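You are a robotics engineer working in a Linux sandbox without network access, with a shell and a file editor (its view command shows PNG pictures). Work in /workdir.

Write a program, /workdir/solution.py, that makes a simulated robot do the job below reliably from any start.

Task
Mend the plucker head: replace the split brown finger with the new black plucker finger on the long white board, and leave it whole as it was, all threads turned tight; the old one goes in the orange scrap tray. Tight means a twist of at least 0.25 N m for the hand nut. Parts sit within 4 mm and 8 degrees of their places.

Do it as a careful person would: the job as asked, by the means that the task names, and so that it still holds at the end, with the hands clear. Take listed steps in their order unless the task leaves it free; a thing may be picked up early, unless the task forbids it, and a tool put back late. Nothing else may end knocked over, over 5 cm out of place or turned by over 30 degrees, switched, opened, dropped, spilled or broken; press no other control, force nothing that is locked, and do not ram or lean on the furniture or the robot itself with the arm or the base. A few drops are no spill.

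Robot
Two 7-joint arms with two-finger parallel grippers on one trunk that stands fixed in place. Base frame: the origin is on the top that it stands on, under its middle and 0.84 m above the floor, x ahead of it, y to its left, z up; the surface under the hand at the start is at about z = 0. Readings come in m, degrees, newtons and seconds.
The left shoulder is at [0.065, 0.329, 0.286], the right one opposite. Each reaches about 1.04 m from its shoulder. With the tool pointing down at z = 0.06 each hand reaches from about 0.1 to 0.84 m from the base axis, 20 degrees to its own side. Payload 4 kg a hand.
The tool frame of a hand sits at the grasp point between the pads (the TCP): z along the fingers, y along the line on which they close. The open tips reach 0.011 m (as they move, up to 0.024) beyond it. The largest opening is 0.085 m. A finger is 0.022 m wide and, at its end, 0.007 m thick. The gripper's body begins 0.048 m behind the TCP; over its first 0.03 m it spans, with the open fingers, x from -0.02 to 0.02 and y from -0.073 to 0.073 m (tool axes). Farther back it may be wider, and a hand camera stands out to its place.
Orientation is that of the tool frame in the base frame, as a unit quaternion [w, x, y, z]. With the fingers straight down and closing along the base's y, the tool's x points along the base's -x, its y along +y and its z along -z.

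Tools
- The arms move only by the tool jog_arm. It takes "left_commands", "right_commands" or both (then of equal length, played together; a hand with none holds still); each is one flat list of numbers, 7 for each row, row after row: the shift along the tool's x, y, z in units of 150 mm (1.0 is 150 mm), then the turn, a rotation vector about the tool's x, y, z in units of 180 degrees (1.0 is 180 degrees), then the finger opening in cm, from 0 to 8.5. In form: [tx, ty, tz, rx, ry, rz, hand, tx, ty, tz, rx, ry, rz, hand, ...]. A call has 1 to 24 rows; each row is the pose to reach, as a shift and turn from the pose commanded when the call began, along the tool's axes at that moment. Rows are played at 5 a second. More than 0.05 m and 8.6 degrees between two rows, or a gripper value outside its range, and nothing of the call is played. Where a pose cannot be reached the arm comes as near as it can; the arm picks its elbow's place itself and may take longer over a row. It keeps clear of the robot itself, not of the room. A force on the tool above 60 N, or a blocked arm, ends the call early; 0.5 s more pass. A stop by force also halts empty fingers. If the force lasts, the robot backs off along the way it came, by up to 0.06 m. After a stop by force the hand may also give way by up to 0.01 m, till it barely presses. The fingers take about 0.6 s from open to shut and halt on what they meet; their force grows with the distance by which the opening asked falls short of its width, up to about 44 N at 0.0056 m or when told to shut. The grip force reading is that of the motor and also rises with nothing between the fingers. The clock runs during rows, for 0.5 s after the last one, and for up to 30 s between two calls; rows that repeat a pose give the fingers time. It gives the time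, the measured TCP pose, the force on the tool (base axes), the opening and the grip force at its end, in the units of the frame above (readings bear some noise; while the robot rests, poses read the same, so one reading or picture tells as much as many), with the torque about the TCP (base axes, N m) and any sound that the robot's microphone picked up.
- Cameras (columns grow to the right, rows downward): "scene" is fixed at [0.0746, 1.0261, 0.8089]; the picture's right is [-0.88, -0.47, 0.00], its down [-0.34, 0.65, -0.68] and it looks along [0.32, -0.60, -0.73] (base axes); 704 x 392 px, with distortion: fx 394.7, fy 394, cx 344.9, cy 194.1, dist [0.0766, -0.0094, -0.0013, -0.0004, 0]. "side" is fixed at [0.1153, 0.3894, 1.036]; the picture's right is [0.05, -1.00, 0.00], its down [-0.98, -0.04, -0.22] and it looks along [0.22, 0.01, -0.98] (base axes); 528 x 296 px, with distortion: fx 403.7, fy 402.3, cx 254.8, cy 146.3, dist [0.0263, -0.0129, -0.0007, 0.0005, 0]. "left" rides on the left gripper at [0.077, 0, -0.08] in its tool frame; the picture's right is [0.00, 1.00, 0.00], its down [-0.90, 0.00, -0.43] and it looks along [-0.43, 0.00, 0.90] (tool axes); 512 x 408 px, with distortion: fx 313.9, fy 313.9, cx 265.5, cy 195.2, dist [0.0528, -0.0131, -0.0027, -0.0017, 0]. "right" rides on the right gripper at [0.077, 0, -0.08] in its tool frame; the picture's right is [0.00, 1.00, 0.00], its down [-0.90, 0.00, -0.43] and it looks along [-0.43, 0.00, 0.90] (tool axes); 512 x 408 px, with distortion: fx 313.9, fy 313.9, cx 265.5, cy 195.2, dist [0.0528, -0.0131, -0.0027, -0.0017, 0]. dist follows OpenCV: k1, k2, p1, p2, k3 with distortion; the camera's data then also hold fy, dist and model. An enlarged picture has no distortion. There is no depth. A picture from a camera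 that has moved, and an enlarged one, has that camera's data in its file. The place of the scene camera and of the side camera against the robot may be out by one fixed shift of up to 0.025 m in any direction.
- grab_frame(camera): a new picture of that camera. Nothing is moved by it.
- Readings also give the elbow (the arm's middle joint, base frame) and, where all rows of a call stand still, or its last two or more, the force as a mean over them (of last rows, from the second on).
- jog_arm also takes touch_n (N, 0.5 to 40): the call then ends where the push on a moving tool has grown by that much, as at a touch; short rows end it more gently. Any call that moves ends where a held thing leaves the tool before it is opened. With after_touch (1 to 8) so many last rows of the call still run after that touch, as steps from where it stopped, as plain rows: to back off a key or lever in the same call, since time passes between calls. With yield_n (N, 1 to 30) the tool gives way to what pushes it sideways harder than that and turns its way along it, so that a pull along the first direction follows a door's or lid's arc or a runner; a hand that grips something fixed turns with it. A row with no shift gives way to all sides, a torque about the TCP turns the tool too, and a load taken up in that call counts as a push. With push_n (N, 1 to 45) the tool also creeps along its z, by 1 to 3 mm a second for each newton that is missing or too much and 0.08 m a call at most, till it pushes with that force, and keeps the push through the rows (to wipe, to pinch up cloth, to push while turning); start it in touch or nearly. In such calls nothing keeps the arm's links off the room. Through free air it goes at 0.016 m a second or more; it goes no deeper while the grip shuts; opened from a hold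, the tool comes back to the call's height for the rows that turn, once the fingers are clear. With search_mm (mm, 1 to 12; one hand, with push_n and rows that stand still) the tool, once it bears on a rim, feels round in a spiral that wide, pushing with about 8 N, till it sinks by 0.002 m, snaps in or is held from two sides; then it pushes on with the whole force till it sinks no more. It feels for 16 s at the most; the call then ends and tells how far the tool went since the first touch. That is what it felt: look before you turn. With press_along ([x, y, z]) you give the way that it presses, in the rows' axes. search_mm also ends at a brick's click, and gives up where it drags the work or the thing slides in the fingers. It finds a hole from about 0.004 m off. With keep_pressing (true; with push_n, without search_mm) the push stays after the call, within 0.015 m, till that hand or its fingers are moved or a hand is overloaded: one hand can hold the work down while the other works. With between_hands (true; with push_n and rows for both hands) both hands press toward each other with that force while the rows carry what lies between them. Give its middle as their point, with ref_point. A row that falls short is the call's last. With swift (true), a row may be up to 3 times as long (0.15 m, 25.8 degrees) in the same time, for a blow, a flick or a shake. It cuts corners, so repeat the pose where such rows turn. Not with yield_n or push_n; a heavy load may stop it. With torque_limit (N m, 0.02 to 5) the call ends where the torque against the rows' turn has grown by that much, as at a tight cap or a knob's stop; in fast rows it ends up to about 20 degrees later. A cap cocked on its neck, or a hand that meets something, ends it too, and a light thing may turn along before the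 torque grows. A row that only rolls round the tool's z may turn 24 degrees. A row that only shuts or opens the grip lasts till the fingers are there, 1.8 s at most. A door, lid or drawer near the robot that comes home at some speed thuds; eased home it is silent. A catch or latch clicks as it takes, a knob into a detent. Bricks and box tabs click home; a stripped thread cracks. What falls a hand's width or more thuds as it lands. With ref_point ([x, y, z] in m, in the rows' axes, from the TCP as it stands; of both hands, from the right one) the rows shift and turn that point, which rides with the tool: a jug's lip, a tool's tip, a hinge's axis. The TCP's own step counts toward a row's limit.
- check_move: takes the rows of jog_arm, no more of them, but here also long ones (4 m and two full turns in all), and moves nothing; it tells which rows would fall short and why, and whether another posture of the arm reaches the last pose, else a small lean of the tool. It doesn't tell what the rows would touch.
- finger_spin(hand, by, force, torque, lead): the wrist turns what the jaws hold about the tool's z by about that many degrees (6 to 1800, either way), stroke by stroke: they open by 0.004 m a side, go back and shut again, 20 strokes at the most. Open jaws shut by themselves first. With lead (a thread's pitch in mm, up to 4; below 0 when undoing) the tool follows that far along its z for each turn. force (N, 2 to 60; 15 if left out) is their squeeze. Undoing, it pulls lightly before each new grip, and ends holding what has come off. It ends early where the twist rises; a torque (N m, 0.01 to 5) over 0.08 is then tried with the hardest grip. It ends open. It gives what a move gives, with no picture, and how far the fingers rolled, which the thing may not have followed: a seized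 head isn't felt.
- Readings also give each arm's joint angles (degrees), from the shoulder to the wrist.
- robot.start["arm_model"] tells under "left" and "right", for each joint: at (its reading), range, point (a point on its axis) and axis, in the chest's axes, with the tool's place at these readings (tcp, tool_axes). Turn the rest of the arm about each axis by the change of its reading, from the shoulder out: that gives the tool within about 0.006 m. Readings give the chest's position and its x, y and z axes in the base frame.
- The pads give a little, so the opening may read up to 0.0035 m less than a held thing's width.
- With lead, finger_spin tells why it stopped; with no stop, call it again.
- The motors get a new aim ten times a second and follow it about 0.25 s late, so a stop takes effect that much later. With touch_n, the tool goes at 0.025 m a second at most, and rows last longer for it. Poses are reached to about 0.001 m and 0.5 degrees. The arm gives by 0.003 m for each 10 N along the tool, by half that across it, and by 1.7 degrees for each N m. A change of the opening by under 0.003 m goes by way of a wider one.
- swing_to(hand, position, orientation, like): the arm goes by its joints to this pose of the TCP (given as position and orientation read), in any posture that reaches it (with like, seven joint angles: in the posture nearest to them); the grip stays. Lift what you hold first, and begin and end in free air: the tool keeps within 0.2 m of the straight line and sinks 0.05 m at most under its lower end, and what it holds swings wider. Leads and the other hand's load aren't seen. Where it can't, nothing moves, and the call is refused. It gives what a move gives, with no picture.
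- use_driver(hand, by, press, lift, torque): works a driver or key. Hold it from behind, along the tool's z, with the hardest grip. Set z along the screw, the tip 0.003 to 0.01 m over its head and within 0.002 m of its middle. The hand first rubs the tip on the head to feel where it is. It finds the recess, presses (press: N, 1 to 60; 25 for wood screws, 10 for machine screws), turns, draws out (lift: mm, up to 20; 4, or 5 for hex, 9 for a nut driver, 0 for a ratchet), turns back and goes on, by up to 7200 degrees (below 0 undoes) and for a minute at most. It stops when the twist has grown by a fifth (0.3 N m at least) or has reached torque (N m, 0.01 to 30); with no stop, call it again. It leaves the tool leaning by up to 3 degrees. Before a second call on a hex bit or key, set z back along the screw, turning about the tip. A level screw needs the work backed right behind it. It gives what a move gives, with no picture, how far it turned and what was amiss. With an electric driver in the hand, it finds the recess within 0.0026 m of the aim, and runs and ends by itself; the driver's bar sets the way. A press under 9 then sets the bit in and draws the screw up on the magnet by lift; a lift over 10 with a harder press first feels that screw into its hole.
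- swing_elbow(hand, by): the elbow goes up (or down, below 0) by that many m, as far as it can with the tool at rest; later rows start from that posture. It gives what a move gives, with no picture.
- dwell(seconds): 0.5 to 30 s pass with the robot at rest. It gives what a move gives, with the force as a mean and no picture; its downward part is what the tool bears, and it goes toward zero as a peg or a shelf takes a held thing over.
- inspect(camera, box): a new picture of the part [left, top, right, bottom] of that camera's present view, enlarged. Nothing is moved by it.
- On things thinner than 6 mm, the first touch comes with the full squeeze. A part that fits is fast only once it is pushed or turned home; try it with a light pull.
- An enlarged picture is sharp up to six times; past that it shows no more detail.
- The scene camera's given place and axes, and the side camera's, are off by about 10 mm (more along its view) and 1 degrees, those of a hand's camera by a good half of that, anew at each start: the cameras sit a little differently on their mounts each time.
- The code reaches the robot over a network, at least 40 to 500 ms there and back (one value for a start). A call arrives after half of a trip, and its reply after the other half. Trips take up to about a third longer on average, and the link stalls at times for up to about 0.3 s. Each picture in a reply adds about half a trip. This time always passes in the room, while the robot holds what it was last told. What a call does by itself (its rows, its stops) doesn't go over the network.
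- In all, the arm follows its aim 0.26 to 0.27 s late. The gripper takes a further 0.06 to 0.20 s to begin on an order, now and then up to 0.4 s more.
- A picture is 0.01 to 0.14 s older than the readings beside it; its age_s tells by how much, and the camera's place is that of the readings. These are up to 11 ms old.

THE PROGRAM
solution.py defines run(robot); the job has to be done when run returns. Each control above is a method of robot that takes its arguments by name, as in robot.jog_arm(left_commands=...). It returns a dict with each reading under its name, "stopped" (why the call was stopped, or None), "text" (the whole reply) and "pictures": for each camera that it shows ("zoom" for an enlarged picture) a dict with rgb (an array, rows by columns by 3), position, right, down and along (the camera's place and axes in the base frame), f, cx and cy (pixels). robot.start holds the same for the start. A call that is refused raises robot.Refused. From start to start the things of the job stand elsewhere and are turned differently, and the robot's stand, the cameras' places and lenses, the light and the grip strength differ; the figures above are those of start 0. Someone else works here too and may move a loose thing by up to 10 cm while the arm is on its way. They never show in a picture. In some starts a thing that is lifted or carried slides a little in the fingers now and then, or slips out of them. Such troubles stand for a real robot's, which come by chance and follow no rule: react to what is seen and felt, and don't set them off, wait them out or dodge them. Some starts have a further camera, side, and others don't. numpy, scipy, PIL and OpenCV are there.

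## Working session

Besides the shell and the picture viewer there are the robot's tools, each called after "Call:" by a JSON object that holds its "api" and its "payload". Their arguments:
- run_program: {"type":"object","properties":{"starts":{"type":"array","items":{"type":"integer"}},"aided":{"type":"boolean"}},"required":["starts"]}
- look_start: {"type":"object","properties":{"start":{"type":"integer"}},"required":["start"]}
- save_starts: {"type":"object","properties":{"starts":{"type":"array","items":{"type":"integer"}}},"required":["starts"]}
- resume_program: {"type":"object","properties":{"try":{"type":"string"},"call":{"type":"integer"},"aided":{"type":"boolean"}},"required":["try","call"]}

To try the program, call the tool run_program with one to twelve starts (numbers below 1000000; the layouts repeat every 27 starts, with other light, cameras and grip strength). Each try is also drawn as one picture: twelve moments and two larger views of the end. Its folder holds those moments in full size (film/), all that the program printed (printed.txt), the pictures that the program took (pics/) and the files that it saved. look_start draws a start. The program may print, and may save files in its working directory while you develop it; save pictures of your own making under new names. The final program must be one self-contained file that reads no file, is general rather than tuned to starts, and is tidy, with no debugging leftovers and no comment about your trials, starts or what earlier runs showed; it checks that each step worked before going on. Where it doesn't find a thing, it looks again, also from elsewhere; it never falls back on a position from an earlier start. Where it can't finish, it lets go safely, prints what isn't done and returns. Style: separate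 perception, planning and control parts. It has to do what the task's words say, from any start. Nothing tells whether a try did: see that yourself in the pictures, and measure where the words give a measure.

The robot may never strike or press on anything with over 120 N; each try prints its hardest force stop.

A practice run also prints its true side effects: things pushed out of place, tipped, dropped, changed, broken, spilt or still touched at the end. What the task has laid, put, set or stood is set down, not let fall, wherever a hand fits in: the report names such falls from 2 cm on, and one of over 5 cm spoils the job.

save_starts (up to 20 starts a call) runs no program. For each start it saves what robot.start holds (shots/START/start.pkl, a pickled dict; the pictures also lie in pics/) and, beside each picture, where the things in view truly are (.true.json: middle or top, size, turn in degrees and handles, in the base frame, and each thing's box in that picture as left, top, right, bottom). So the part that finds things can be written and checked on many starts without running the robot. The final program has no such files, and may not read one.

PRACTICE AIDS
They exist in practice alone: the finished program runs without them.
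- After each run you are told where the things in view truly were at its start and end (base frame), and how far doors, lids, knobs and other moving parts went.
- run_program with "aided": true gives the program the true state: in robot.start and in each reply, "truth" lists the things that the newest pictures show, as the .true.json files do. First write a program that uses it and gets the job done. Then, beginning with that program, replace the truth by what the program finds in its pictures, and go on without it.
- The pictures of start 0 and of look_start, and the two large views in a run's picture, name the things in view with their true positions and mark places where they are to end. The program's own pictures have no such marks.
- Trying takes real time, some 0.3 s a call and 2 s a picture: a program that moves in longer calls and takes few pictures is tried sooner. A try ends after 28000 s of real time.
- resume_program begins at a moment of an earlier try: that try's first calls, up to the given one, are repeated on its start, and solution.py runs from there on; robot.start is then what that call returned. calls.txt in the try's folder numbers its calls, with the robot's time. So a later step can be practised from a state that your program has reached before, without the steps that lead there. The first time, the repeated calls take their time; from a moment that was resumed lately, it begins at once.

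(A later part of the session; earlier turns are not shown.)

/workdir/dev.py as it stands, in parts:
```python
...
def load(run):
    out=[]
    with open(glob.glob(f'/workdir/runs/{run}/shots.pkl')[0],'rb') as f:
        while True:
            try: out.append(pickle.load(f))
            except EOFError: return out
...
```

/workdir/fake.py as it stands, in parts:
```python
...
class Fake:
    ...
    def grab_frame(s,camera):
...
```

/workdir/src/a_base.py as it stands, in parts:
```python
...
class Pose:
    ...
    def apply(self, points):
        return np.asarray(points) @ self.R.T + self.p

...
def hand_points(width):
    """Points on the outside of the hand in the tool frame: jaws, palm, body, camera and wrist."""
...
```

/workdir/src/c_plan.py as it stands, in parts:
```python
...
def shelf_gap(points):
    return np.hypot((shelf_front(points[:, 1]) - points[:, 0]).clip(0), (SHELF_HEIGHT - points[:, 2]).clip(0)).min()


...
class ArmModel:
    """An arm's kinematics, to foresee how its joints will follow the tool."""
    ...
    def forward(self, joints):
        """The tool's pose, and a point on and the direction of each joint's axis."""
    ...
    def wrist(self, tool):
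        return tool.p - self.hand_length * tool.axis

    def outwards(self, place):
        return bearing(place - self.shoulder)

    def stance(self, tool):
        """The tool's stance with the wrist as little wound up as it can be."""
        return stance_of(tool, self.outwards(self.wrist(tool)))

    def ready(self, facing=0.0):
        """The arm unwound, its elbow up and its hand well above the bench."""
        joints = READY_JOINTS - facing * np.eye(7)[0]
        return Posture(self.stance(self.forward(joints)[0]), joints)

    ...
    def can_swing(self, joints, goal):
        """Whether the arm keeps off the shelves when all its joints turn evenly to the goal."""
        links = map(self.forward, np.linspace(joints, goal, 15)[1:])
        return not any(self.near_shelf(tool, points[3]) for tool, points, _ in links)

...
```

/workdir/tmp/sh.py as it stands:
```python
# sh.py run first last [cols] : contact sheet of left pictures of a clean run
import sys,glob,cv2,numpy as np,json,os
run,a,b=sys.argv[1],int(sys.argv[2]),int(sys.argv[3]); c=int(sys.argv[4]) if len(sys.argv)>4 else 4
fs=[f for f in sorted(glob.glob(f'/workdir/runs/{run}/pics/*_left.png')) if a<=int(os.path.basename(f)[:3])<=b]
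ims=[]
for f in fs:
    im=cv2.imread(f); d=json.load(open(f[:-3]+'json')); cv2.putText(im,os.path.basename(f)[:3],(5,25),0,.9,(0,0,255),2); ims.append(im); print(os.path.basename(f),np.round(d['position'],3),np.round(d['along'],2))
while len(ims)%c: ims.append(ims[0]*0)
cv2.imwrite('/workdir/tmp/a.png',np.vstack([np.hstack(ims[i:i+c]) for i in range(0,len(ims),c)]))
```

View /workdir/tmp/a.png

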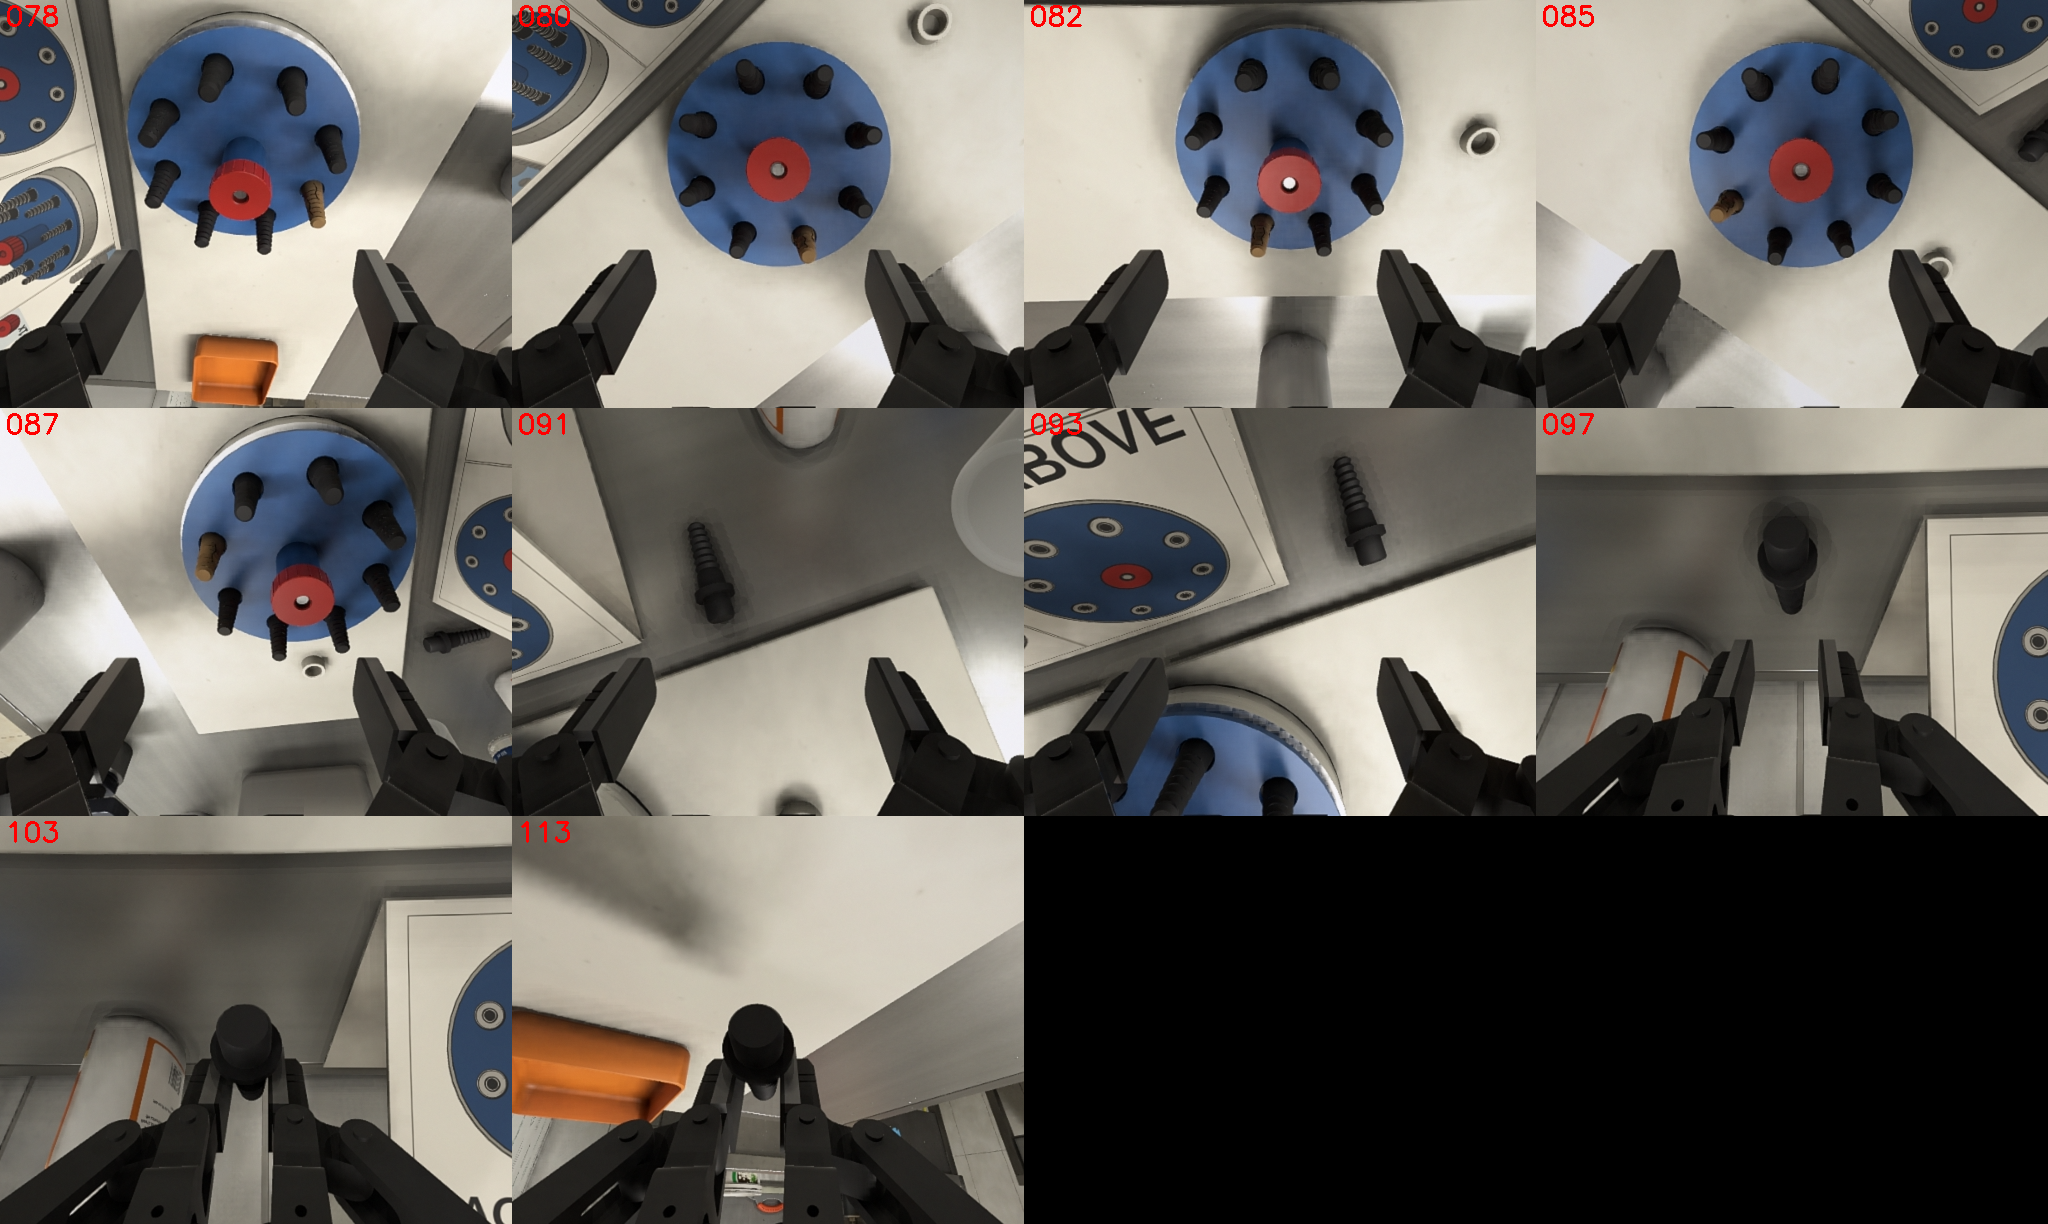

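```bash
cd /workdir; python3 tmp/sh.py 020_start92 114 165 4; sed -n 78,112p runs/020_start92/calls.txt | tr '\n' ';'; ls runs/020_start92/film
```

```text
139_left.png [0.358 0.132 0.35 ] [-0.02  0.   -1.  ]
141_left.png [0.358 0.338 0.348] [-0.03 -0.   -1.  ]
143_left.png [0.355 0.541 0.35 ] [-0.02 -0.   -1.  ]
145_left.png [0.356 0.746 0.35 ] [-0.03 -0.01 -1.  ]
149_left.png [0.421 0.273 0.298] [-0.3   0.01 -0.95]
151_left.png [0.421 0.399 0.3  ] [-0.3   0.   -0.95]
153_left.png [0.341 0.547 0.216] [-0.21 -0.21 -0.95]
155_left.png [0.269 0.622 0.216] [-0.22 -0.21 -0.95]
161_left.png [0.377 0.206 0.268] [-0.09  0.6  -0.79]
163_left.png [0.391 0.322 0.304] [-0.13  0.12 -0.98]
165_left.png [0.45  0.336 0.29 ] [-0.43  0.01 -0.9 ]
78 205.8 s jog_arm;79 207.2 s jog_arm;80 208.5 s jog_arm;81 209.9 s jog_arm;82 210.4 s grab_frame;83 212.6 s jog_arm;84 214.2 s jog_arm;85 220.0 s jog_arm;86 221.8 s jog_arm;87 223.4 s jog_arm;88 227.2 s jog_arm;89 229.1 s jog_arm;90 229.6 s grab_frame;91 231.6 s jog_arm;92 233.1 s jog_arm;93 237.3 s jog_arm;94 240.9 s jog_arm;95 243.1 s jog_arm;96 244.2 s jog_arm;97 245.4 s jog_arm;98 246.6 s jog_arm;99 250.8 s jog_arm;100 252.4 s jog_arm;101 254.2 s jog_arm;102 255.8 s jog_arm;103 265.2 s swing_to;104 268.9 s jog_arm;105 271.3 s jog_arm;106 272.7 s jog_arm;107 274.3 s jog_arm;108 278.1 s swing_to;109 279.9 s jog_arm;110 282.1 s jog_arm;111 282.6 s grab_frame;112 285.2 s jog_arm;00_0s.png
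01_42s.png
02_96s.png
03_196s.png
04_280s.png
05_407s.png
06_566s.png
07_795s.png
08_1039s.png
09_1280s.png
10_1498s.png
11_1682s.png
```

View /workdir/tmp/a.png

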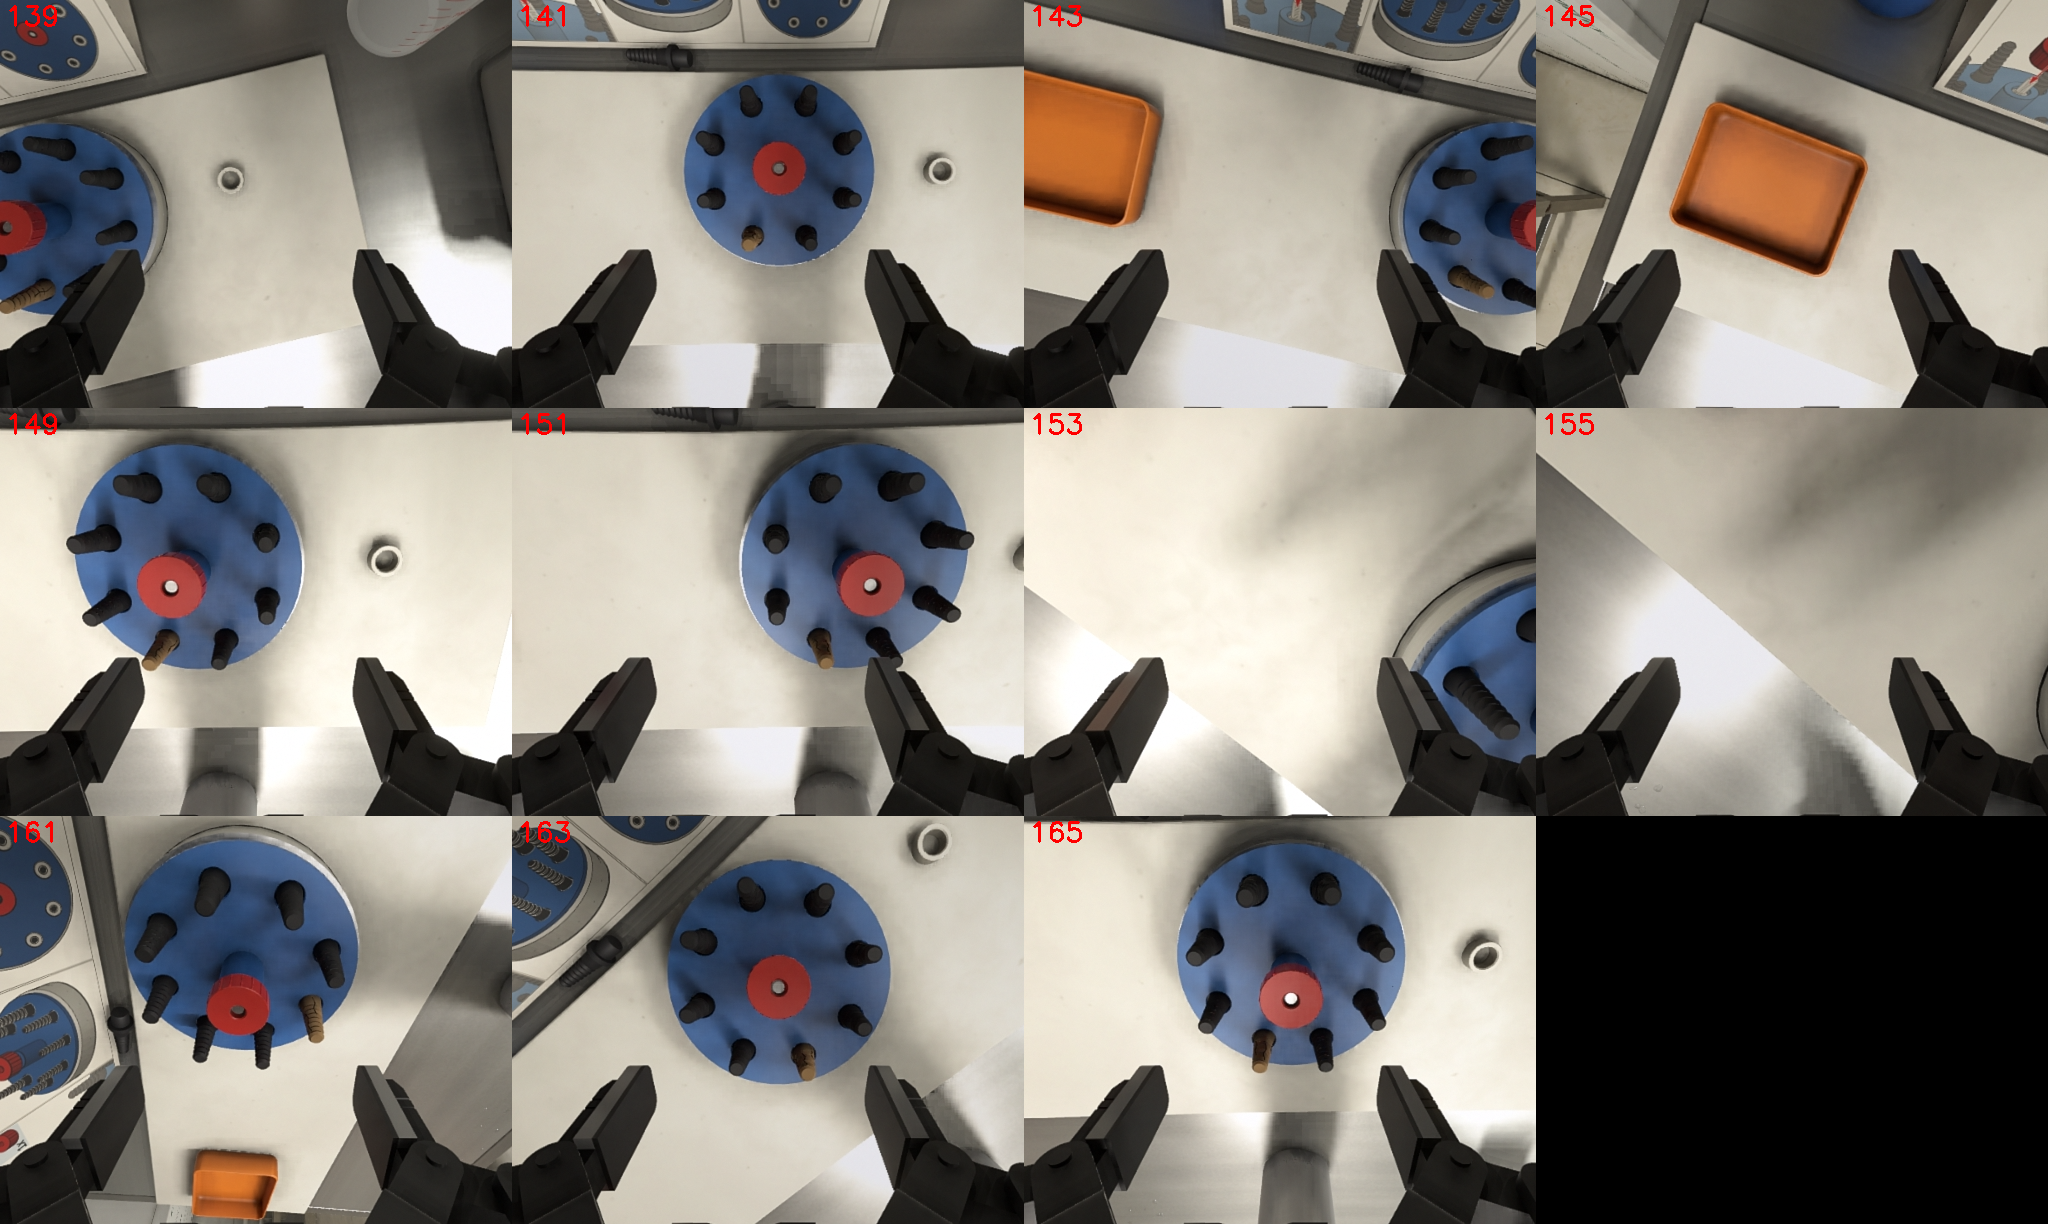

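```bash
cd /workdir; cat > solution.py <<'EOF'
import numpy as np
def run(robot):
    s = robot.start
    print({k: s[k] for k in ('t', 'left_position', 'left_orientation', 'left_gripper_width', 'left_ft_force', 'stopped') if k in s})
    for k in range(8):
        for cam in ('left', 'scene'):
            r = robot.grab_frame(camera=cam)
            print(cam, r.get('t'), [(t['centre'], t['tilt'], t['yaw']) for t in r.get('truth', []) if t['name'] == 'black plucker finger' and t['centre'][2] < 0.055])
EOF
```

```text
(no output)
```

Call:
{"api": "resume_program", "payload": {"try": "020_start92", "call": 96, "aided": true}}

```text
start 92: the program ran to its end; ended at 255 s after 16 calls; force stops 0; side effects: plucker finger5 is still touched; picture: runs/021_start92/film.png
truly, at the start (base frame, m): black plucker finger middle [0.396, 0.267, 0.064], turned -90.0 degrees; black plucker finger middle [0.433, 0.304, 0.064], turned -90.0 degrees; black plucker finger middle [0.433, 0.356, 0.064], turned -90.0 degrees; black plucker finger middle [0.396, 0.393, 0.064], turned -90.0 degrees; black plucker finger middle [0.344, 0.393, 0.064], turned -90.0 degrees; black plucker finger middle [0.537, 0.167, 0.01], turned -99.0 degrees; black plucker finger middle [0.307, 0.304, 0.064], turned -90.0 degrees; black plucker finger middle [0.344, 0.267, 0.064], turned -90.0 degrees; finger plate middle [0.37, 0.33, 0.069], turned -90.0 degrees; hand nut middle [0.37, 0.33, 0.1], turned -90.0 degrees; split brown finger middle [0.307, 0.356, 0.064], turned -90.0 degrees; plucker scrap top [0.34, 0.77, 0.018], turned -90.0 degrees; food box middle [0.58, 0.0, 0.52], turned -90.0 degrees; spray bottle trigger middle [0.613, 0.07, 0.225], turned to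 -0.0 degrees (shut 0.0, open 20.0); lid middle [0.58, 0.0, 0.549], turned -90.0 degrees; spice jar middle [0.58, 0.37, 0.54], turned -90.0 degrees
truly, at the end (base frame, m): black plucker finger middle [0.396, 0.267, 0.064], turned -90.0 degrees; black plucker finger middle [0.433, 0.304, 0.064], turned -90.0 degrees; black plucker finger middle [0.433, 0.356, 0.064], turned -90.0 degrees; black plucker finger middle [0.396, 0.393, 0.064], turned -90.0 degrees; black plucker finger middle [0.344, 0.393, 0.064], turned -90.0 degrees; black plucker finger middle [0.281, 0.549, 0.081], turned 28.0 degrees; black plucker finger middle [0.307, 0.304, 0.064], turned -90.0 degrees; black plucker finger middle [0.344, 0.267, 0.064], turned -90.0 degrees; finger plate middle [0.37, 0.33, 0.069], turned -90.0 degrees; hand nut middle [0.37, 0.33, 0.1], turned -90.0 degrees; split brown finger middle [0.307, 0.356, 0.064], turned -90.0 degrees; plucker scrap top [0.34, 0.77, 0.018], turned -90.0 degrees; long white board middle [0.33, 0.47, 0.014], turned -90.0 degrees; plucker hub middle [0.37, 0.33, 0.061], turned -90.0 degrees; orange scrap tray middle [0.34, 0.77, 0.032], turned -90.0 degrees; plucker head leaflet middle [0.603, 0.434, 0.133], turned -90.0 degrees
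truly, parts that move: spray bottle trigger turns from 0 (shut) to 20 (open) degrees: -0 at the start, -0 to -0 on the way, -0 at the end
{'t': 243.4, 'left_position': [0.2831, 0.5448, 0.0977], 'left_orientation': [-0.139, 0.832, -0.481, -0.239], 'left_gripper_width': 0.017, 'left_ft_force': [0.0, -0.6, -1.0], 'stopped': None}
left None []
scene None []
left None []
scene None []
left None []
scene None []
left None []
scene None []
left None []
scene None []
left None []
scene None []
left None []
scene None []
left None []
scene None []
```

Call:
{"api": "resume_program", "payload": {"try": "020_start92", "call": 99, "aided": true}}

```text
start 92: the program ran to its end; ended at 262 s after 16 calls; force stops 0; side effects: plucker finger5 is still touched; picture: runs/022_start92/film.png
truly, at the start (base frame, m): black plucker finger middle [0.396, 0.267, 0.064], turned -90.0 degrees; black plucker finger middle [0.433, 0.304, 0.064], turned -90.0 degrees; black plucker finger middle [0.433, 0.356, 0.064], turned -90.0 degrees; black plucker finger middle [0.396, 0.393, 0.064], turned -90.0 degrees; black plucker finger middle [0.344, 0.393, 0.064], turned -90.0 degrees; black plucker finger middle [0.537, 0.167, 0.01], turned -99.0 degrees; black plucker finger middle [0.307, 0.304, 0.064], turned -90.0 degrees; black plucker finger middle [0.344, 0.267, 0.064], turned -90.0 degrees; finger plate middle [0.37, 0.33, 0.069], turned -90.0 degrees; hand nut middle [0.37, 0.33, 0.1], turned -90.0 degrees; split brown finger middle [0.307, 0.356, 0.064], turned -90.0 degrees; plucker scrap top [0.34, 0.77, 0.018], turned -90.0 degrees; food box middle [0.58, 0.0, 0.52], turned -90.0 degrees; spray bottle trigger middle [0.613, 0.07, 0.225], turned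 to -0.0 degrees (shut 0.0, open 20.0); lid middle [0.58, 0.0, 0.549], turned -90.0 degrees; spice jar middle [0.58, 0.37, 0.54], turned -90.0 degrees
truly, at the end (base frame, m): black plucker finger middle [0.396, 0.267, 0.064], turned -90.0 degrees; black plucker finger middle [0.433, 0.304, 0.064], turned -90.0 degrees; black plucker finger middle [0.433, 0.356, 0.064], turned -90.0 degrees; black plucker finger middle [0.396, 0.393, 0.064], turned -90.0 degrees; black plucker finger middle [0.344, 0.393, 0.064], turned -90.0 degrees; black plucker finger middle [0.281, 0.548, 0.026], turned 27.0 degrees; black plucker finger middle [0.307, 0.304, 0.064], turned -90.0 degrees; black plucker finger middle [0.344, 0.267, 0.064], turned -90.0 degrees; finger plate middle [0.37, 0.33, 0.069], turned -90.0 degrees; hand nut middle [0.37, 0.33, 0.1], turned -90.0 degrees; split brown finger middle [0.307, 0.356, 0.064], turned -90.0 degrees; plucker scrap top [0.34, 0.77, 0.018], turned -90.0 degrees; long white board middle [0.33, 0.47, 0.014], turned -90.0 degrees; plucker hub middle [0.37, 0.33, 0.061], turned -90.0 degrees; orange scrap tray middle [0.34, 0.77, 0.032], turned -90.0 degrees; plucker head leaflet middle [0.603, 0.434, 0.133], turned -90.0 degrees
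truly, parts that move: spray bottle trigger turns from 0 (shut) to 20 (open) degrees: -0 at the start, -0 to -0 on the way, -0 at the end
{'t': 249.9, 'left_position': [0.2828, 0.5446, 0.0428], 'left_orientation': [-0.139, 0.832, -0.481, -0.239], 'left_gripper_width': 0.017, 'left_ft_force': [0.0, -0.4, -0.1], 'stopped': "stopped in row 16 (left hand): the force on the tool changed by as much as was asked; the commanded pose now lies on the row's line, as far along as the tool got"}
left None [([0.28, 0.549, 0.026], 93, 27.0)]
scene None [([0.28, 0.548, 0.026], 93, 27.0)]
left None [([0.28, 0.548, 0.026], 93, 27.0)]
scene None [([0.28, 0.548, 0.026], 93, 27.0)]
left None [([0.28, 0.548, 0.026], 93, 27.0)]
scene None [([0.28, 0.548, 0.026], 93, 27.0)]
left None [([0.28, 0.548, 0.026], 93, 27.0)]
scene None [([0.28, 0.548, 0.026], 93, 27.0)]
left None [([0.281, 0.548, 0.026], 93, 27.0)]
scene None [([0.281, 0.548, 0.026], 93, 27.0)]
left None [([0.281, 0.548, 0.026], 93, 27.0)]
scene None [([0.281, 0.548, 0.026], 93, 27.0)]
left None [([0.281, 0.548, 0.026], 93, 27.0)]
scene None [([0.281, 0.548, 0.026], 93, 27.0)]
left None [([0.281, 0.548, 0.026], 93, 27.0)]
scene None [([0.281, 0.548, 0.026], 93, 27.0)]
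```

Call:
{"api": "resume_program", "payload": {"try": "020_start92", "call": 100, "aided": true}}

```text
start 92: the program ran to its end; ended at 263 s after 16 calls; force stops 0; side effects: none; picture: runs/023_start92/film.png
truly, at the start (base frame, m): black plucker finger middle [0.396, 0.267, 0.064], turned -90.0 degrees; black plucker finger middle [0.433, 0.304, 0.064], turned -90.0 degrees; black plucker finger middle [0.433, 0.356, 0.064], turned -90.0 degrees; black plucker finger middle [0.396, 0.393, 0.064], turned -90.0 degrees; black plucker finger middle [0.344, 0.393, 0.064], turned -90.0 degrees; black plucker finger middle [0.537, 0.167, 0.01], turned -99.0 degrees; black plucker finger middle [0.307, 0.304, 0.064], turned -90.0 degrees; black plucker finger middle [0.344, 0.267, 0.064], turned -90.0 degrees; finger plate middle [0.37, 0.33, 0.069], turned -90.0 degrees; hand nut middle [0.37, 0.33, 0.1], turned -90.0 degrees; split brown finger middle [0.307, 0.356, 0.064], turned -90.0 degrees; plucker scrap top [0.34, 0.77, 0.018], turned -90.0 degrees; food box middle [0.58, 0.0, 0.52], turned -90.0 degrees; spray bottle trigger middle [0.613, 0.07, 0.225], turned to -0.0 degrees (shut 0.0, open 20.0); lid middle [0.58, 0.0, 0.549], turned -90.0 degrees; spice jar middle [0.58, 0.37, 0.54], turned -90.0 degrees
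truly, at the end (base frame, m): black plucker finger middle [0.396, 0.267, 0.064], turned -90.0 degrees; black plucker finger middle [0.433, 0.304, 0.064], turned -90.0 degrees; black plucker finger middle [0.433, 0.356, 0.064], turned -90.0 degrees; black plucker finger middle [0.396, 0.393, 0.064], turned -90.0 degrees; black plucker finger middle [0.344, 0.393, 0.064], turned -90.0 degrees; black plucker finger middle [0.279, 0.549, 0.024], turned 22.0 degrees; black plucker finger middle [0.307, 0.304, 0.064], turned -90.0 degrees; black plucker finger middle [0.344, 0.267, 0.064], turned -90.0 degrees; finger plate middle [0.37, 0.33, 0.069], turned -90.0 degrees; hand nut middle [0.37, 0.33, 0.1], turned -90.0 degrees; split brown finger middle [0.307, 0.356, 0.064], turned -90.0 degrees; plucker scrap top [0.34, 0.77, 0.018], turned -90.0 degrees; long white board middle [0.33, 0.47, 0.014], turned -90.0 degrees; plucker hub middle [0.37, 0.33, 0.061], turned -90.0 degrees; orange scrap tray middle [0.34, 0.77, 0.032], turned -90.0 degrees; plucker head leaflet middle [0.603, 0.434, 0.133], turned -90.0 degrees
truly, parts that move: spray bottle trigger turns from 0 (shut) to 20 (open) degrees: -0 at the start, -0 to -0 on the way, -0 at the end
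{'t': 251.6, 'left_position': [0.2823, 0.5437, 0.0428], 'left_orientation': [-0.14, 0.832, -0.482, -0.239], 'left_gripper_width': 0.0283, 'left_ft_force': [0.0, -0.6, -0.7], 'stopped': None}
left None [([0.279, 0.549, 0.024], 98, 22.0)]
scene None [([0.279, 0.549, 0.024], 98, 22.0)]
left None [([0.279, 0.549, 0.024], 98, 22.0)]
scene None [([0.279, 0.549, 0.024], 98, 22.0)]
left None [([0.279, 0.549, 0.024], 98, 22.0)]
scene None [([0.279, 0.549, 0.024], 98, 22.0)]
left None [([0.279, 0.549, 0.024], 98, 22.0)]
scene None [([0.279, 0.549, 0.024], 98, 22.0)]
left None [([0.279, 0.549, 0.024], 98, 22.0)]
scene None [([0.279, 0.549, 0.024], 98, 22.0)]
left None [([0.279, 0.549, 0.024], 98, 22.0)]
scene None [([0.279, 0.549, 0.024], 98, 22.0)]
left None [([0.279, 0.549, 0.024], 98, 22.0)]
scene None [([0.279, 0.549, 0.024], 98, 22.0)]
left None [([0.279, 0.549, 0.024], 98, 22.0)]
scene None [([0.279, 0.549, 0.024], 98, 22.0)]
```

Call:
{"api": "resume_program", "payload": {"try": "020_start92", "call": 101, "aided": true}}

```text
start 92: the program ran to its end; ended at 265 s after 16 calls; force stops 0; side effects: none; picture: runs/024_start92/film.png
truly, at the start (base frame, m): black plucker finger middle [0.396, 0.267, 0.064], turned -90.0 degrees; black plucker finger middle [0.433, 0.304, 0.064], turned -90.0 degrees; black plucker finger middle [0.433, 0.356, 0.064], turned -90.0 degrees; black plucker finger middle [0.396, 0.393, 0.064], turned -90.0 degrees; black plucker finger middle [0.344, 0.393, 0.064], turned -90.0 degrees; black plucker finger middle [0.537, 0.167, 0.01], turned -99.0 degrees; black plucker finger middle [0.307, 0.304, 0.064], turned -90.0 degrees; black plucker finger middle [0.344, 0.267, 0.064], turned -90.0 degrees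; finger plate middle [0.37, 0.33, 0.069], turned -90.0 degrees; hand nut middle [0.37, 0.33, 0.1], turned -90.0 degrees; split brown finger middle [0.307, 0.356, 0.064], turned -90.0 degrees; plucker scrap top [0.34, 0.77, 0.018], turned -90.0 degrees; food box middle [0.58, 0.0, 0.52], turned -90.0 degrees; spray bottle trigger middle [0.613, 0.07, 0.225], turned to -0.0 degrees (shut 0.0, open 20.0); lid middle [0.58, 0.0, 0.549], turned -90.0 degrees; spice jar middle [0.58, 0.37, 0.54], turned -90.0 degrees
truly, at the end (base frame, m): black plucker finger middle [0.396, 0.267, 0.064], turned -90.0 degrees; black plucker finger middle [0.433, 0.304, 0.064], turned -90.0 degrees; black plucker finger middle [0.433, 0.356, 0.064], turned -90.0 degrees; black plucker finger middle [0.396, 0.393, 0.064], turned -90.0 degrees; black plucker finger middle [0.344, 0.393, 0.064], turned -90.0 degrees; black plucker finger middle [0.279, 0.549, 0.024], turned 22.0 degrees; black plucker finger middle [0.307, 0.304, 0.064], turned -90.0 degrees; black plucker finger middle [0.344, 0.267, 0.064], turned -90.0 degrees; finger plate middle [0.37, 0.33, 0.069], turned -90.0 degrees; hand nut middle [0.37, 0.33, 0.1], turned -90.0 degrees; split brown finger middle [0.307, 0.356, 0.064], turned -90.0 degrees; plucker scrap top [0.34, 0.77, 0.018], turned -90.0 degrees; long white board middle [0.33, 0.47, 0.014], turned -90.0 degrees; plucker hub middle [0.37, 0.33, 0.061], turned -90.0 degrees; orange scrap tray middle [0.34, 0.77, 0.032], turned -90.0 degrees; plucker head leaflet middle [0.603, 0.434, 0.133], turned -90.0 degrees
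truly, parts that move: spray bottle trigger turns from 0 (shut) to 20 (open) degrees: -0 at the start, -0 to -0 on the way, -0 at the end
{'t': 253.3, 'left_position': [0.2813, 0.5442, 0.1402], 'left_orientation': [-0.14, 0.833, -0.48, -0.237], 'left_gripper_width': 0.0282, 'left_ft_force': [0.1, -0.5, -0.8], 'stopped': None}
left None [([0.279, 0.549, 0.024], 98, 22.0)]
scene None [([0.279, 0.549, 0.024], 98, 22.0)]
left None [([0.279, 0.549, 0.024], 98, 22.0)]
scene None [([0.279, 0.549, 0.024], 98, 22.0)]
left None [([0.279, 0.549, 0.024], 98, 22.0)]
scene None [([0.279, 0.549, 0.024], 98, 22.0)]
left None [([0.279, 0.549, 0.024], 98, 22.0)]
scene None [([0.279, 0.549, 0.024], 98, 22.0)]
left None [([0.279, 0.549, 0.024], 98, 22.0)]
scene None [([0.279, 0.549, 0.024], 98, 22.0)]
left None [([0.279, 0.549, 0.024], 98, 22.0)]
scene None [([0.279, 0.549, 0.024], 98, 22.0)]
left None [([0.279, 0.549, 0.024], 98, 22.0)]
scene None [([0.279, 0.549, 0.024], 98, 22.0)]
left None [([0.279, 0.549, 0.024], 98, 22.0)]
scene None [([0.279, 0.549, 0.024], 98, 22.0)]
```

Call:
{"api": "resume_program", "payload": {"try": "020_start92", "call": 103, "aided": true}}

```text
start 92: the program ran to its end; ended at 274 s after 16 calls; force stops 1, the hardest at 60 N; side effects: none; picture: runs/025_start92/film.png
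truly, at the start (base frame, m): black plucker finger middle [0.396, 0.267, 0.064], turned -90.0 degrees; black plucker finger middle [0.433, 0.304, 0.064], turned -90.0 degrees; black plucker finger middle [0.433, 0.356, 0.064], turned -90.0 degrees; black plucker finger middle [0.396, 0.393, 0.064], turned -90.0 degrees; black plucker finger middle [0.344, 0.393, 0.064], turned -90.0 degrees; black plucker finger middle [0.537, 0.167, 0.01], turned -99.0 degrees; black plucker finger middle [0.307, 0.304, 0.064], turned -90.0 degrees; black plucker finger middle [0.344, 0.267, 0.064], turned -90.0 degrees; finger plate middle [0.37, 0.33, 0.069], turned -90.0 degrees; hand nut middle [0.37, 0.33, 0.1], turned -90.0 degrees; split brown finger middle [0.307, 0.356, 0.064], turned -90.0 degrees; plucker scrap top [0.34, 0.77, 0.018], turned -90.0 degrees; food box middle [0.58, 0.0, 0.52], turned -90.0 degrees; spray bottle trigger middle [0.613, 0.07, 0.225], turned to -0.0 degrees (shut 0.0, open 20.0); lid middle [0.58, 0.0, 0.549], turned -90.0 degrees; spice jar middle [0.58, 0.37, 0.54], turned -90.0 degrees
truly, at the end (base frame, m): black plucker finger middle [0.396, 0.267, 0.064], turned -90.0 degrees; black plucker finger middle [0.433, 0.304, 0.064], turned -90.0 degrees; black plucker finger middle [0.433, 0.356, 0.064], turned -90.0 degrees; black plucker finger middle [0.396, 0.393, 0.064], turned -90.0 degrees; black plucker finger middle [0.344, 0.393, 0.064], turned -90.0 degrees; black plucker finger middle [0.279, 0.549, 0.024], turned 22.0 degrees; black plucker finger middle [0.307, 0.304, 0.064], turned -90.0 degrees; black plucker finger middle [0.344, 0.267, 0.064], turned -90.0 degrees; finger plate middle [0.37, 0.33, 0.069], turned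 -90.0 degrees; hand nut middle [0.37, 0.33, 0.1], turned -90.0 degrees; split brown finger middle [0.307, 0.356, 0.064], turned -90.0 degrees; plucker scrap top [0.34, 0.77, 0.018], turned -90.0 degrees; plucker head leaflet middle [0.603, 0.434, 0.133], turned -90.0 degrees; spice jar middle [0.58, 0.37, 0.54], turned -90.0 degrees; spice jar middle [0.58, 0.27, 0.54], turned -90.0 degrees; plucker hub middle [0.37, 0.33, 0.061], turned -90.0 degrees
truly, parts that move: spray bottle trigger turns from 0 (shut) to 20 (open) degrees: -0 at the start, -0 to -0 on the way, -0 at the end
{'t': 262.5, 'left_position': [0.4981, 0.3418, 0.2966], 'left_orientation': [-0.153, 0.904, -0.242, 0.316], 'left_gripper_width': 0.0282, 'left_ft_force': [1.5, -1.2, -0.9], 'stopped': 'stopped (left hand): the force on the tool passed its limit at 60 N (the readings are from after the stop); the commanded pose is now the measured one'}
left None [([0.279, 0.549, 0.024], 98, 22.0)]
scene None [([0.279, 0.549, 0.024], 98, 22.0)]
left None [([0.279, 0.549, 0.024], 98, 22.0)]
scene None [([0.279, 0.549, 0.024], 98, 22.0)]
left None [([0.279, 0.549, 0.024], 98, 22.0)]
scene None [([0.279, 0.549, 0.024], 98, 22.0)]
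left None [([0.279, 0.549, 0.024], 98, 22.0)]
scene None [([0.279, 0.549, 0.024], 98, 22.0)]
left None [([0.279, 0.549, 0.024], 98, 22.0)]
scene None [([0.279, 0.549, 0.024], 98, 22.0)]
left None [([0.279, 0.549, 0.024], 98, 22.0)]
scene None [([0.279, 0.549, 0.024], 98, 22.0)]
left None [([0.279, 0.549, 0.024], 98, 22.0)]
scene None [([0.279, 0.549, 0.024], 98, 22.0)]
left None [([0.279, 0.549, 0.024], 98, 22.0)]
scene None [([0.279, 0.549, 0.024], 98, 22.0)]
```

```bash
cd /workdir; ls runs | tail -8; cat runs/025_start92/calls.txt | sed -n 98,106p; cat > solution.py <<'EOF'
import numpy as np
def run(robot):
    s = robot.start
    print({k: s[k] for k in ('t', 'left_position', 'left_orientation', 'left_joint angles', 'left_elbow', 'left_gripper_width', 'left_ft_force', 'stopped') if k in s})
    r = robot.grab_frame(camera='scene')
    print([(t['centre'], t['tilt'], t['yaw']) for t in r.get('truth', []) if t['name'] == 'black plucker finger' and t['centre'][2] < 0.055])
EOF
python3 - <<'EOF'
import json,glob
print(open('/workdir/runs/020_start92/pics/113_left.json').read()[:900])
EOF
```

```text
fake_39
fake_4
fake_40
fake_5
fake_6
fake_7
fake_8
fake_9
98 246.6 s jog_arm
99 250.8 s jog_arm
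100 252.4 s jog_arm
101 253.3 s jog_arm
102 255.0 s jog_arm
103 262.5 s swing_to
104 263.0 s grab_frame
105 263.7 s grab_frame
106 264.4 s grab_frame
{"position": [0.3371, 0.4526, 0.1257], "right": [-0.8647, -0.5024, -0.0046], "down": [-0.273, 0.4623, 0.8437], "along": [-0.4216, 0.7308, -0.5368], "f": 313.9, "cx": 265.5, "cy": 195.2, "fy": 313.9, "dist": [0.0528, -0.0131, -0.0027, -0.0017, 0], "model": "radial", "age_s": 0.08}
```

Call:
{"api": "resume_program", "payload": {"try": "020_start92", "call": 102, "aided": true}}

```text
start 92: the program ran to its end; ended at 256 s after 1 calls; force stops 0; side effects: none; picture: runs/026_start92/film.png
truly, at the start (base frame, m): black plucker finger middle [0.396, 0.267, 0.064], turned -90.0 degrees; black plucker finger middle [0.433, 0.304, 0.064], turned -90.0 degrees; black plucker finger middle [0.433, 0.356, 0.064], turned -90.0 degrees; black plucker finger middle [0.396, 0.393, 0.064], turned -90.0 degrees; black plucker finger middle [0.344, 0.393, 0.064], turned -90.0 degrees; black plucker finger middle [0.537, 0.167, 0.01], turned -99.0 degrees; black plucker finger middle [0.307, 0.304, 0.064], turned -90.0 degrees; black plucker finger middle [0.344, 0.267, 0.064], turned -90.0 degrees; finger plate middle [0.37, 0.33, 0.069], turned -90.0 degrees; hand nut middle [0.37, 0.33, 0.1], turned -90.0 degrees; split brown finger middle [0.307, 0.356, 0.064], turned -90.0 degrees; plucker scrap top [0.34, 0.77, 0.018], turned -90.0 degrees; food box middle [0.58, 0.0, 0.52], turned -90.0 degrees; spray bottle trigger middle [0.613, 0.07, 0.225], turned to -0.0 degrees (shut 0.0, open 20.0); lid middle [0.58, 0.0, 0.549], turned -90.0 degrees; spice jar middle [0.58, 0.37, 0.54], turned -90.0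 degrees
truly, at the end (base frame, m): black plucker finger middle [0.396, 0.267, 0.064], turned -90.0 degrees; black plucker finger middle [0.433, 0.304, 0.064], turned -90.0 degrees; black plucker finger middle [0.433, 0.356, 0.064], turned -90.0 degrees; black plucker finger middle [0.396, 0.393, 0.064], turned -90.0 degrees; black plucker finger middle [0.344, 0.393, 0.064], turned -90.0 degrees; black plucker finger middle [0.279, 0.549, 0.024], turned 22.0 degrees; black plucker finger middle [0.307, 0.304, 0.064], turned -90.0 degrees; black plucker finger middle [0.344, 0.267, 0.064], turned -90.0 degrees; finger plate middle [0.37, 0.33, 0.069], turned -90.0 degrees; hand nut middle [0.37, 0.33, 0.1], turned -90.0 degrees; split brown finger middle [0.307, 0.356, 0.064], turned -90.0 degrees; plucker scrap top [0.34, 0.77, 0.018], turned -90.0 degrees; long white board middle [0.33, 0.47, 0.014], turned -90.0 degrees; plucker hub middle [0.37, 0.33, 0.061], turned -90.0 degrees; orange scrap tray middle [0.34, 0.77, 0.032], turned -90.0 degrees; steel pan middle [0.32, -0.27, 0.05], turned -90.0 degrees
truly, parts that move: spray bottle trigger turns from 0 (shut) to 20 (open) degrees: -0 at the start, -0 to -0 on the way, -0 at the end
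{'t': 255.0, 'left_position': [0.2293, 0.5437, 0.2191], 'left_orientation': [-0.14, 0.833, -0.48, -0.237], 'left_joint angles': [49.6, 47.2, 110.5, 131.6, 158.1, -50.6, -47.3], 'left_elbow': [0.2734, 0.0999, 0.5641], 'left_gripper_width': 0.0282, 'left_ft_force': [0.0, -0.7, -0.9], 'stopped': None}
[([0.279, 0.549, 0.024], 98, 22.0)]
```

View /workdir/runs/025_start92/film.png

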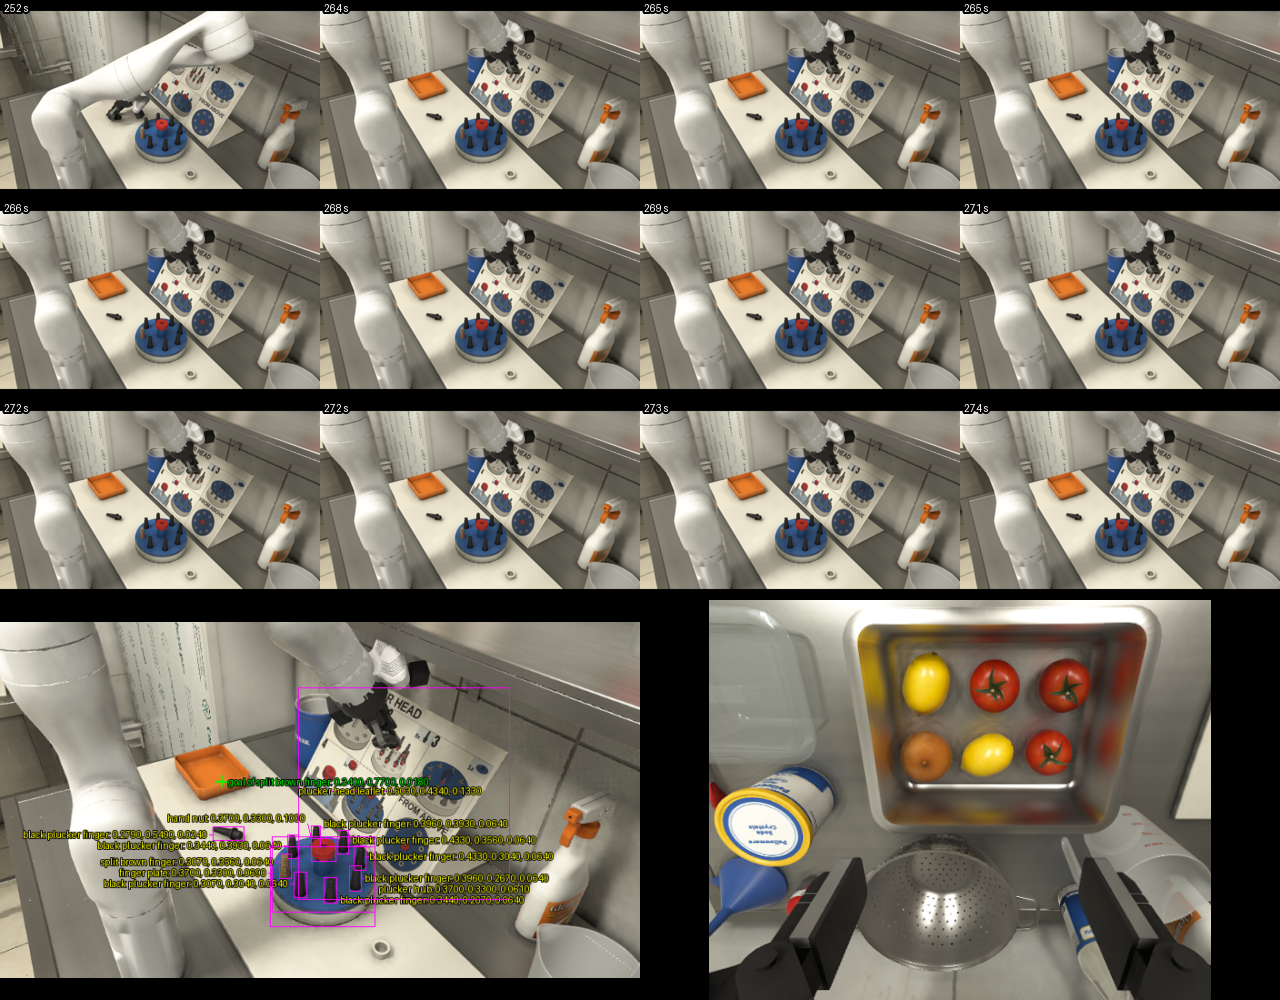

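```bash
cd /workdir; cat > tmp/t1.py <<'EOF'
exec(open('dev.py').read())
d=pickle.load(open('/workdir/shots/11/start.pkl','rb')); m=ArmModel(d,'left')
print(m.range)
j0=np.array([49.6, 47.2, 110.5, 131.6, 158.1, -50.6, -47.3])
tool=m.forward(j0)[0]; print(tool.p, m.stance(tool))
g=m.ready(m.outwards(m.wrist(tool))).joints; print(g, m.can_swing(j0,g))
for j in np.linspace(j0,g,15):
    t,p,_=m.forward(j); hp=t.apply(hand_points(0.028)); print(j.round(), t.p*1000, m.wrist(t)*1000, 'gap',round(shelf_gap(hp)*1000), 'low',round(hp[:,2].min()*1000))
EOF
python3 tmp/t1.py
```

```text
[[-175.  175.]
 [-126.  126.]
 [-175.  175.]
 [   2.  145.]
 [-175.  175.]
 [-117.  117.]
 [-175.  175.]]
[0.23 0.54 0.22] [  0.23   0.54   0.22  27.76  15.71 -59.88]
[-14.73 -12.     0.   130.     0.    40.     0.  ] True
[ 50.  47. 110. 132. 158. -51. -47.] [229.06 543.31 218.76] [309.62 401.   481.52] gap 65 low 193
[ 45.  43. 103. 131. 147. -44. -44.] [283.65 552.76 189.81] [314.78 420.33 467.81] gap 49 low 161
[ 40.  39.  95. 131. 136. -38. -41.] [334.6  559.71 172.99] [317.94 435.56 456.01] gap 42 low 143
[ 36.  35.  87. 131. 124. -31. -37.] [379.1  566.81 167.87] [319.59 446.87 446.9 ] gap 38 low 136
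[ 31.  30.  79. 131. 113. -25. -34.] [414.55 575.44 172.33] [320.04 454.54 441.11] gap 34 low 140
[ 27.  26.  71. 131. 102. -18. -30.] [439.19 585.45 183.22] [319.43 458.93 439.03] gap 29 low 152
[ 22.  22.  63. 131.  90. -12. -27.] [452.44 595.27 197.06] [317.72 460.4  440.88] gap 23 low 164
[ 17.  18.  55. 131.  79.  -5. -24.] [455.08 602.37 210.82] [314.74 459.22 446.62] gap 19 low 178
[ 13.  13.  47. 131.  68.   1. -20.] [449.01 603.88 222.46] [310.26 455.56 456.  ] gap 18 low 189
[  8.   9.  39. 131.  56.   8. -17.] [436.88 597.15 231.19] [304.   449.47 468.52] gap 23 low 198
[  4.   5.  32. 130.  45.  14. -14.] [421.37 580.27 237.39] [295.77 440.87 483.53] gap 19 low 205
[ -1.   1.  24. 130.  34.  21. -10.] [404.71 552.29 242.26] [285.5  429.54 500.16] gap 10 low 210
[ -6.  -4.  16. 130.  23.  27.  -7.] [388.24 513.26 247.33] [273.25 415.26 517.45] gap 3 low 217
[-10.  -8.   8. 130.  11.  34.  -3.] [372.28 464.1  253.93] [259.31 397.75 534.33] gap 14 low 226
[-15. -12.   0. 130.   0.  40.   0.] [356.26 406.33 262.74] [244.14 376.85 549.71] gap 36 low 237
```

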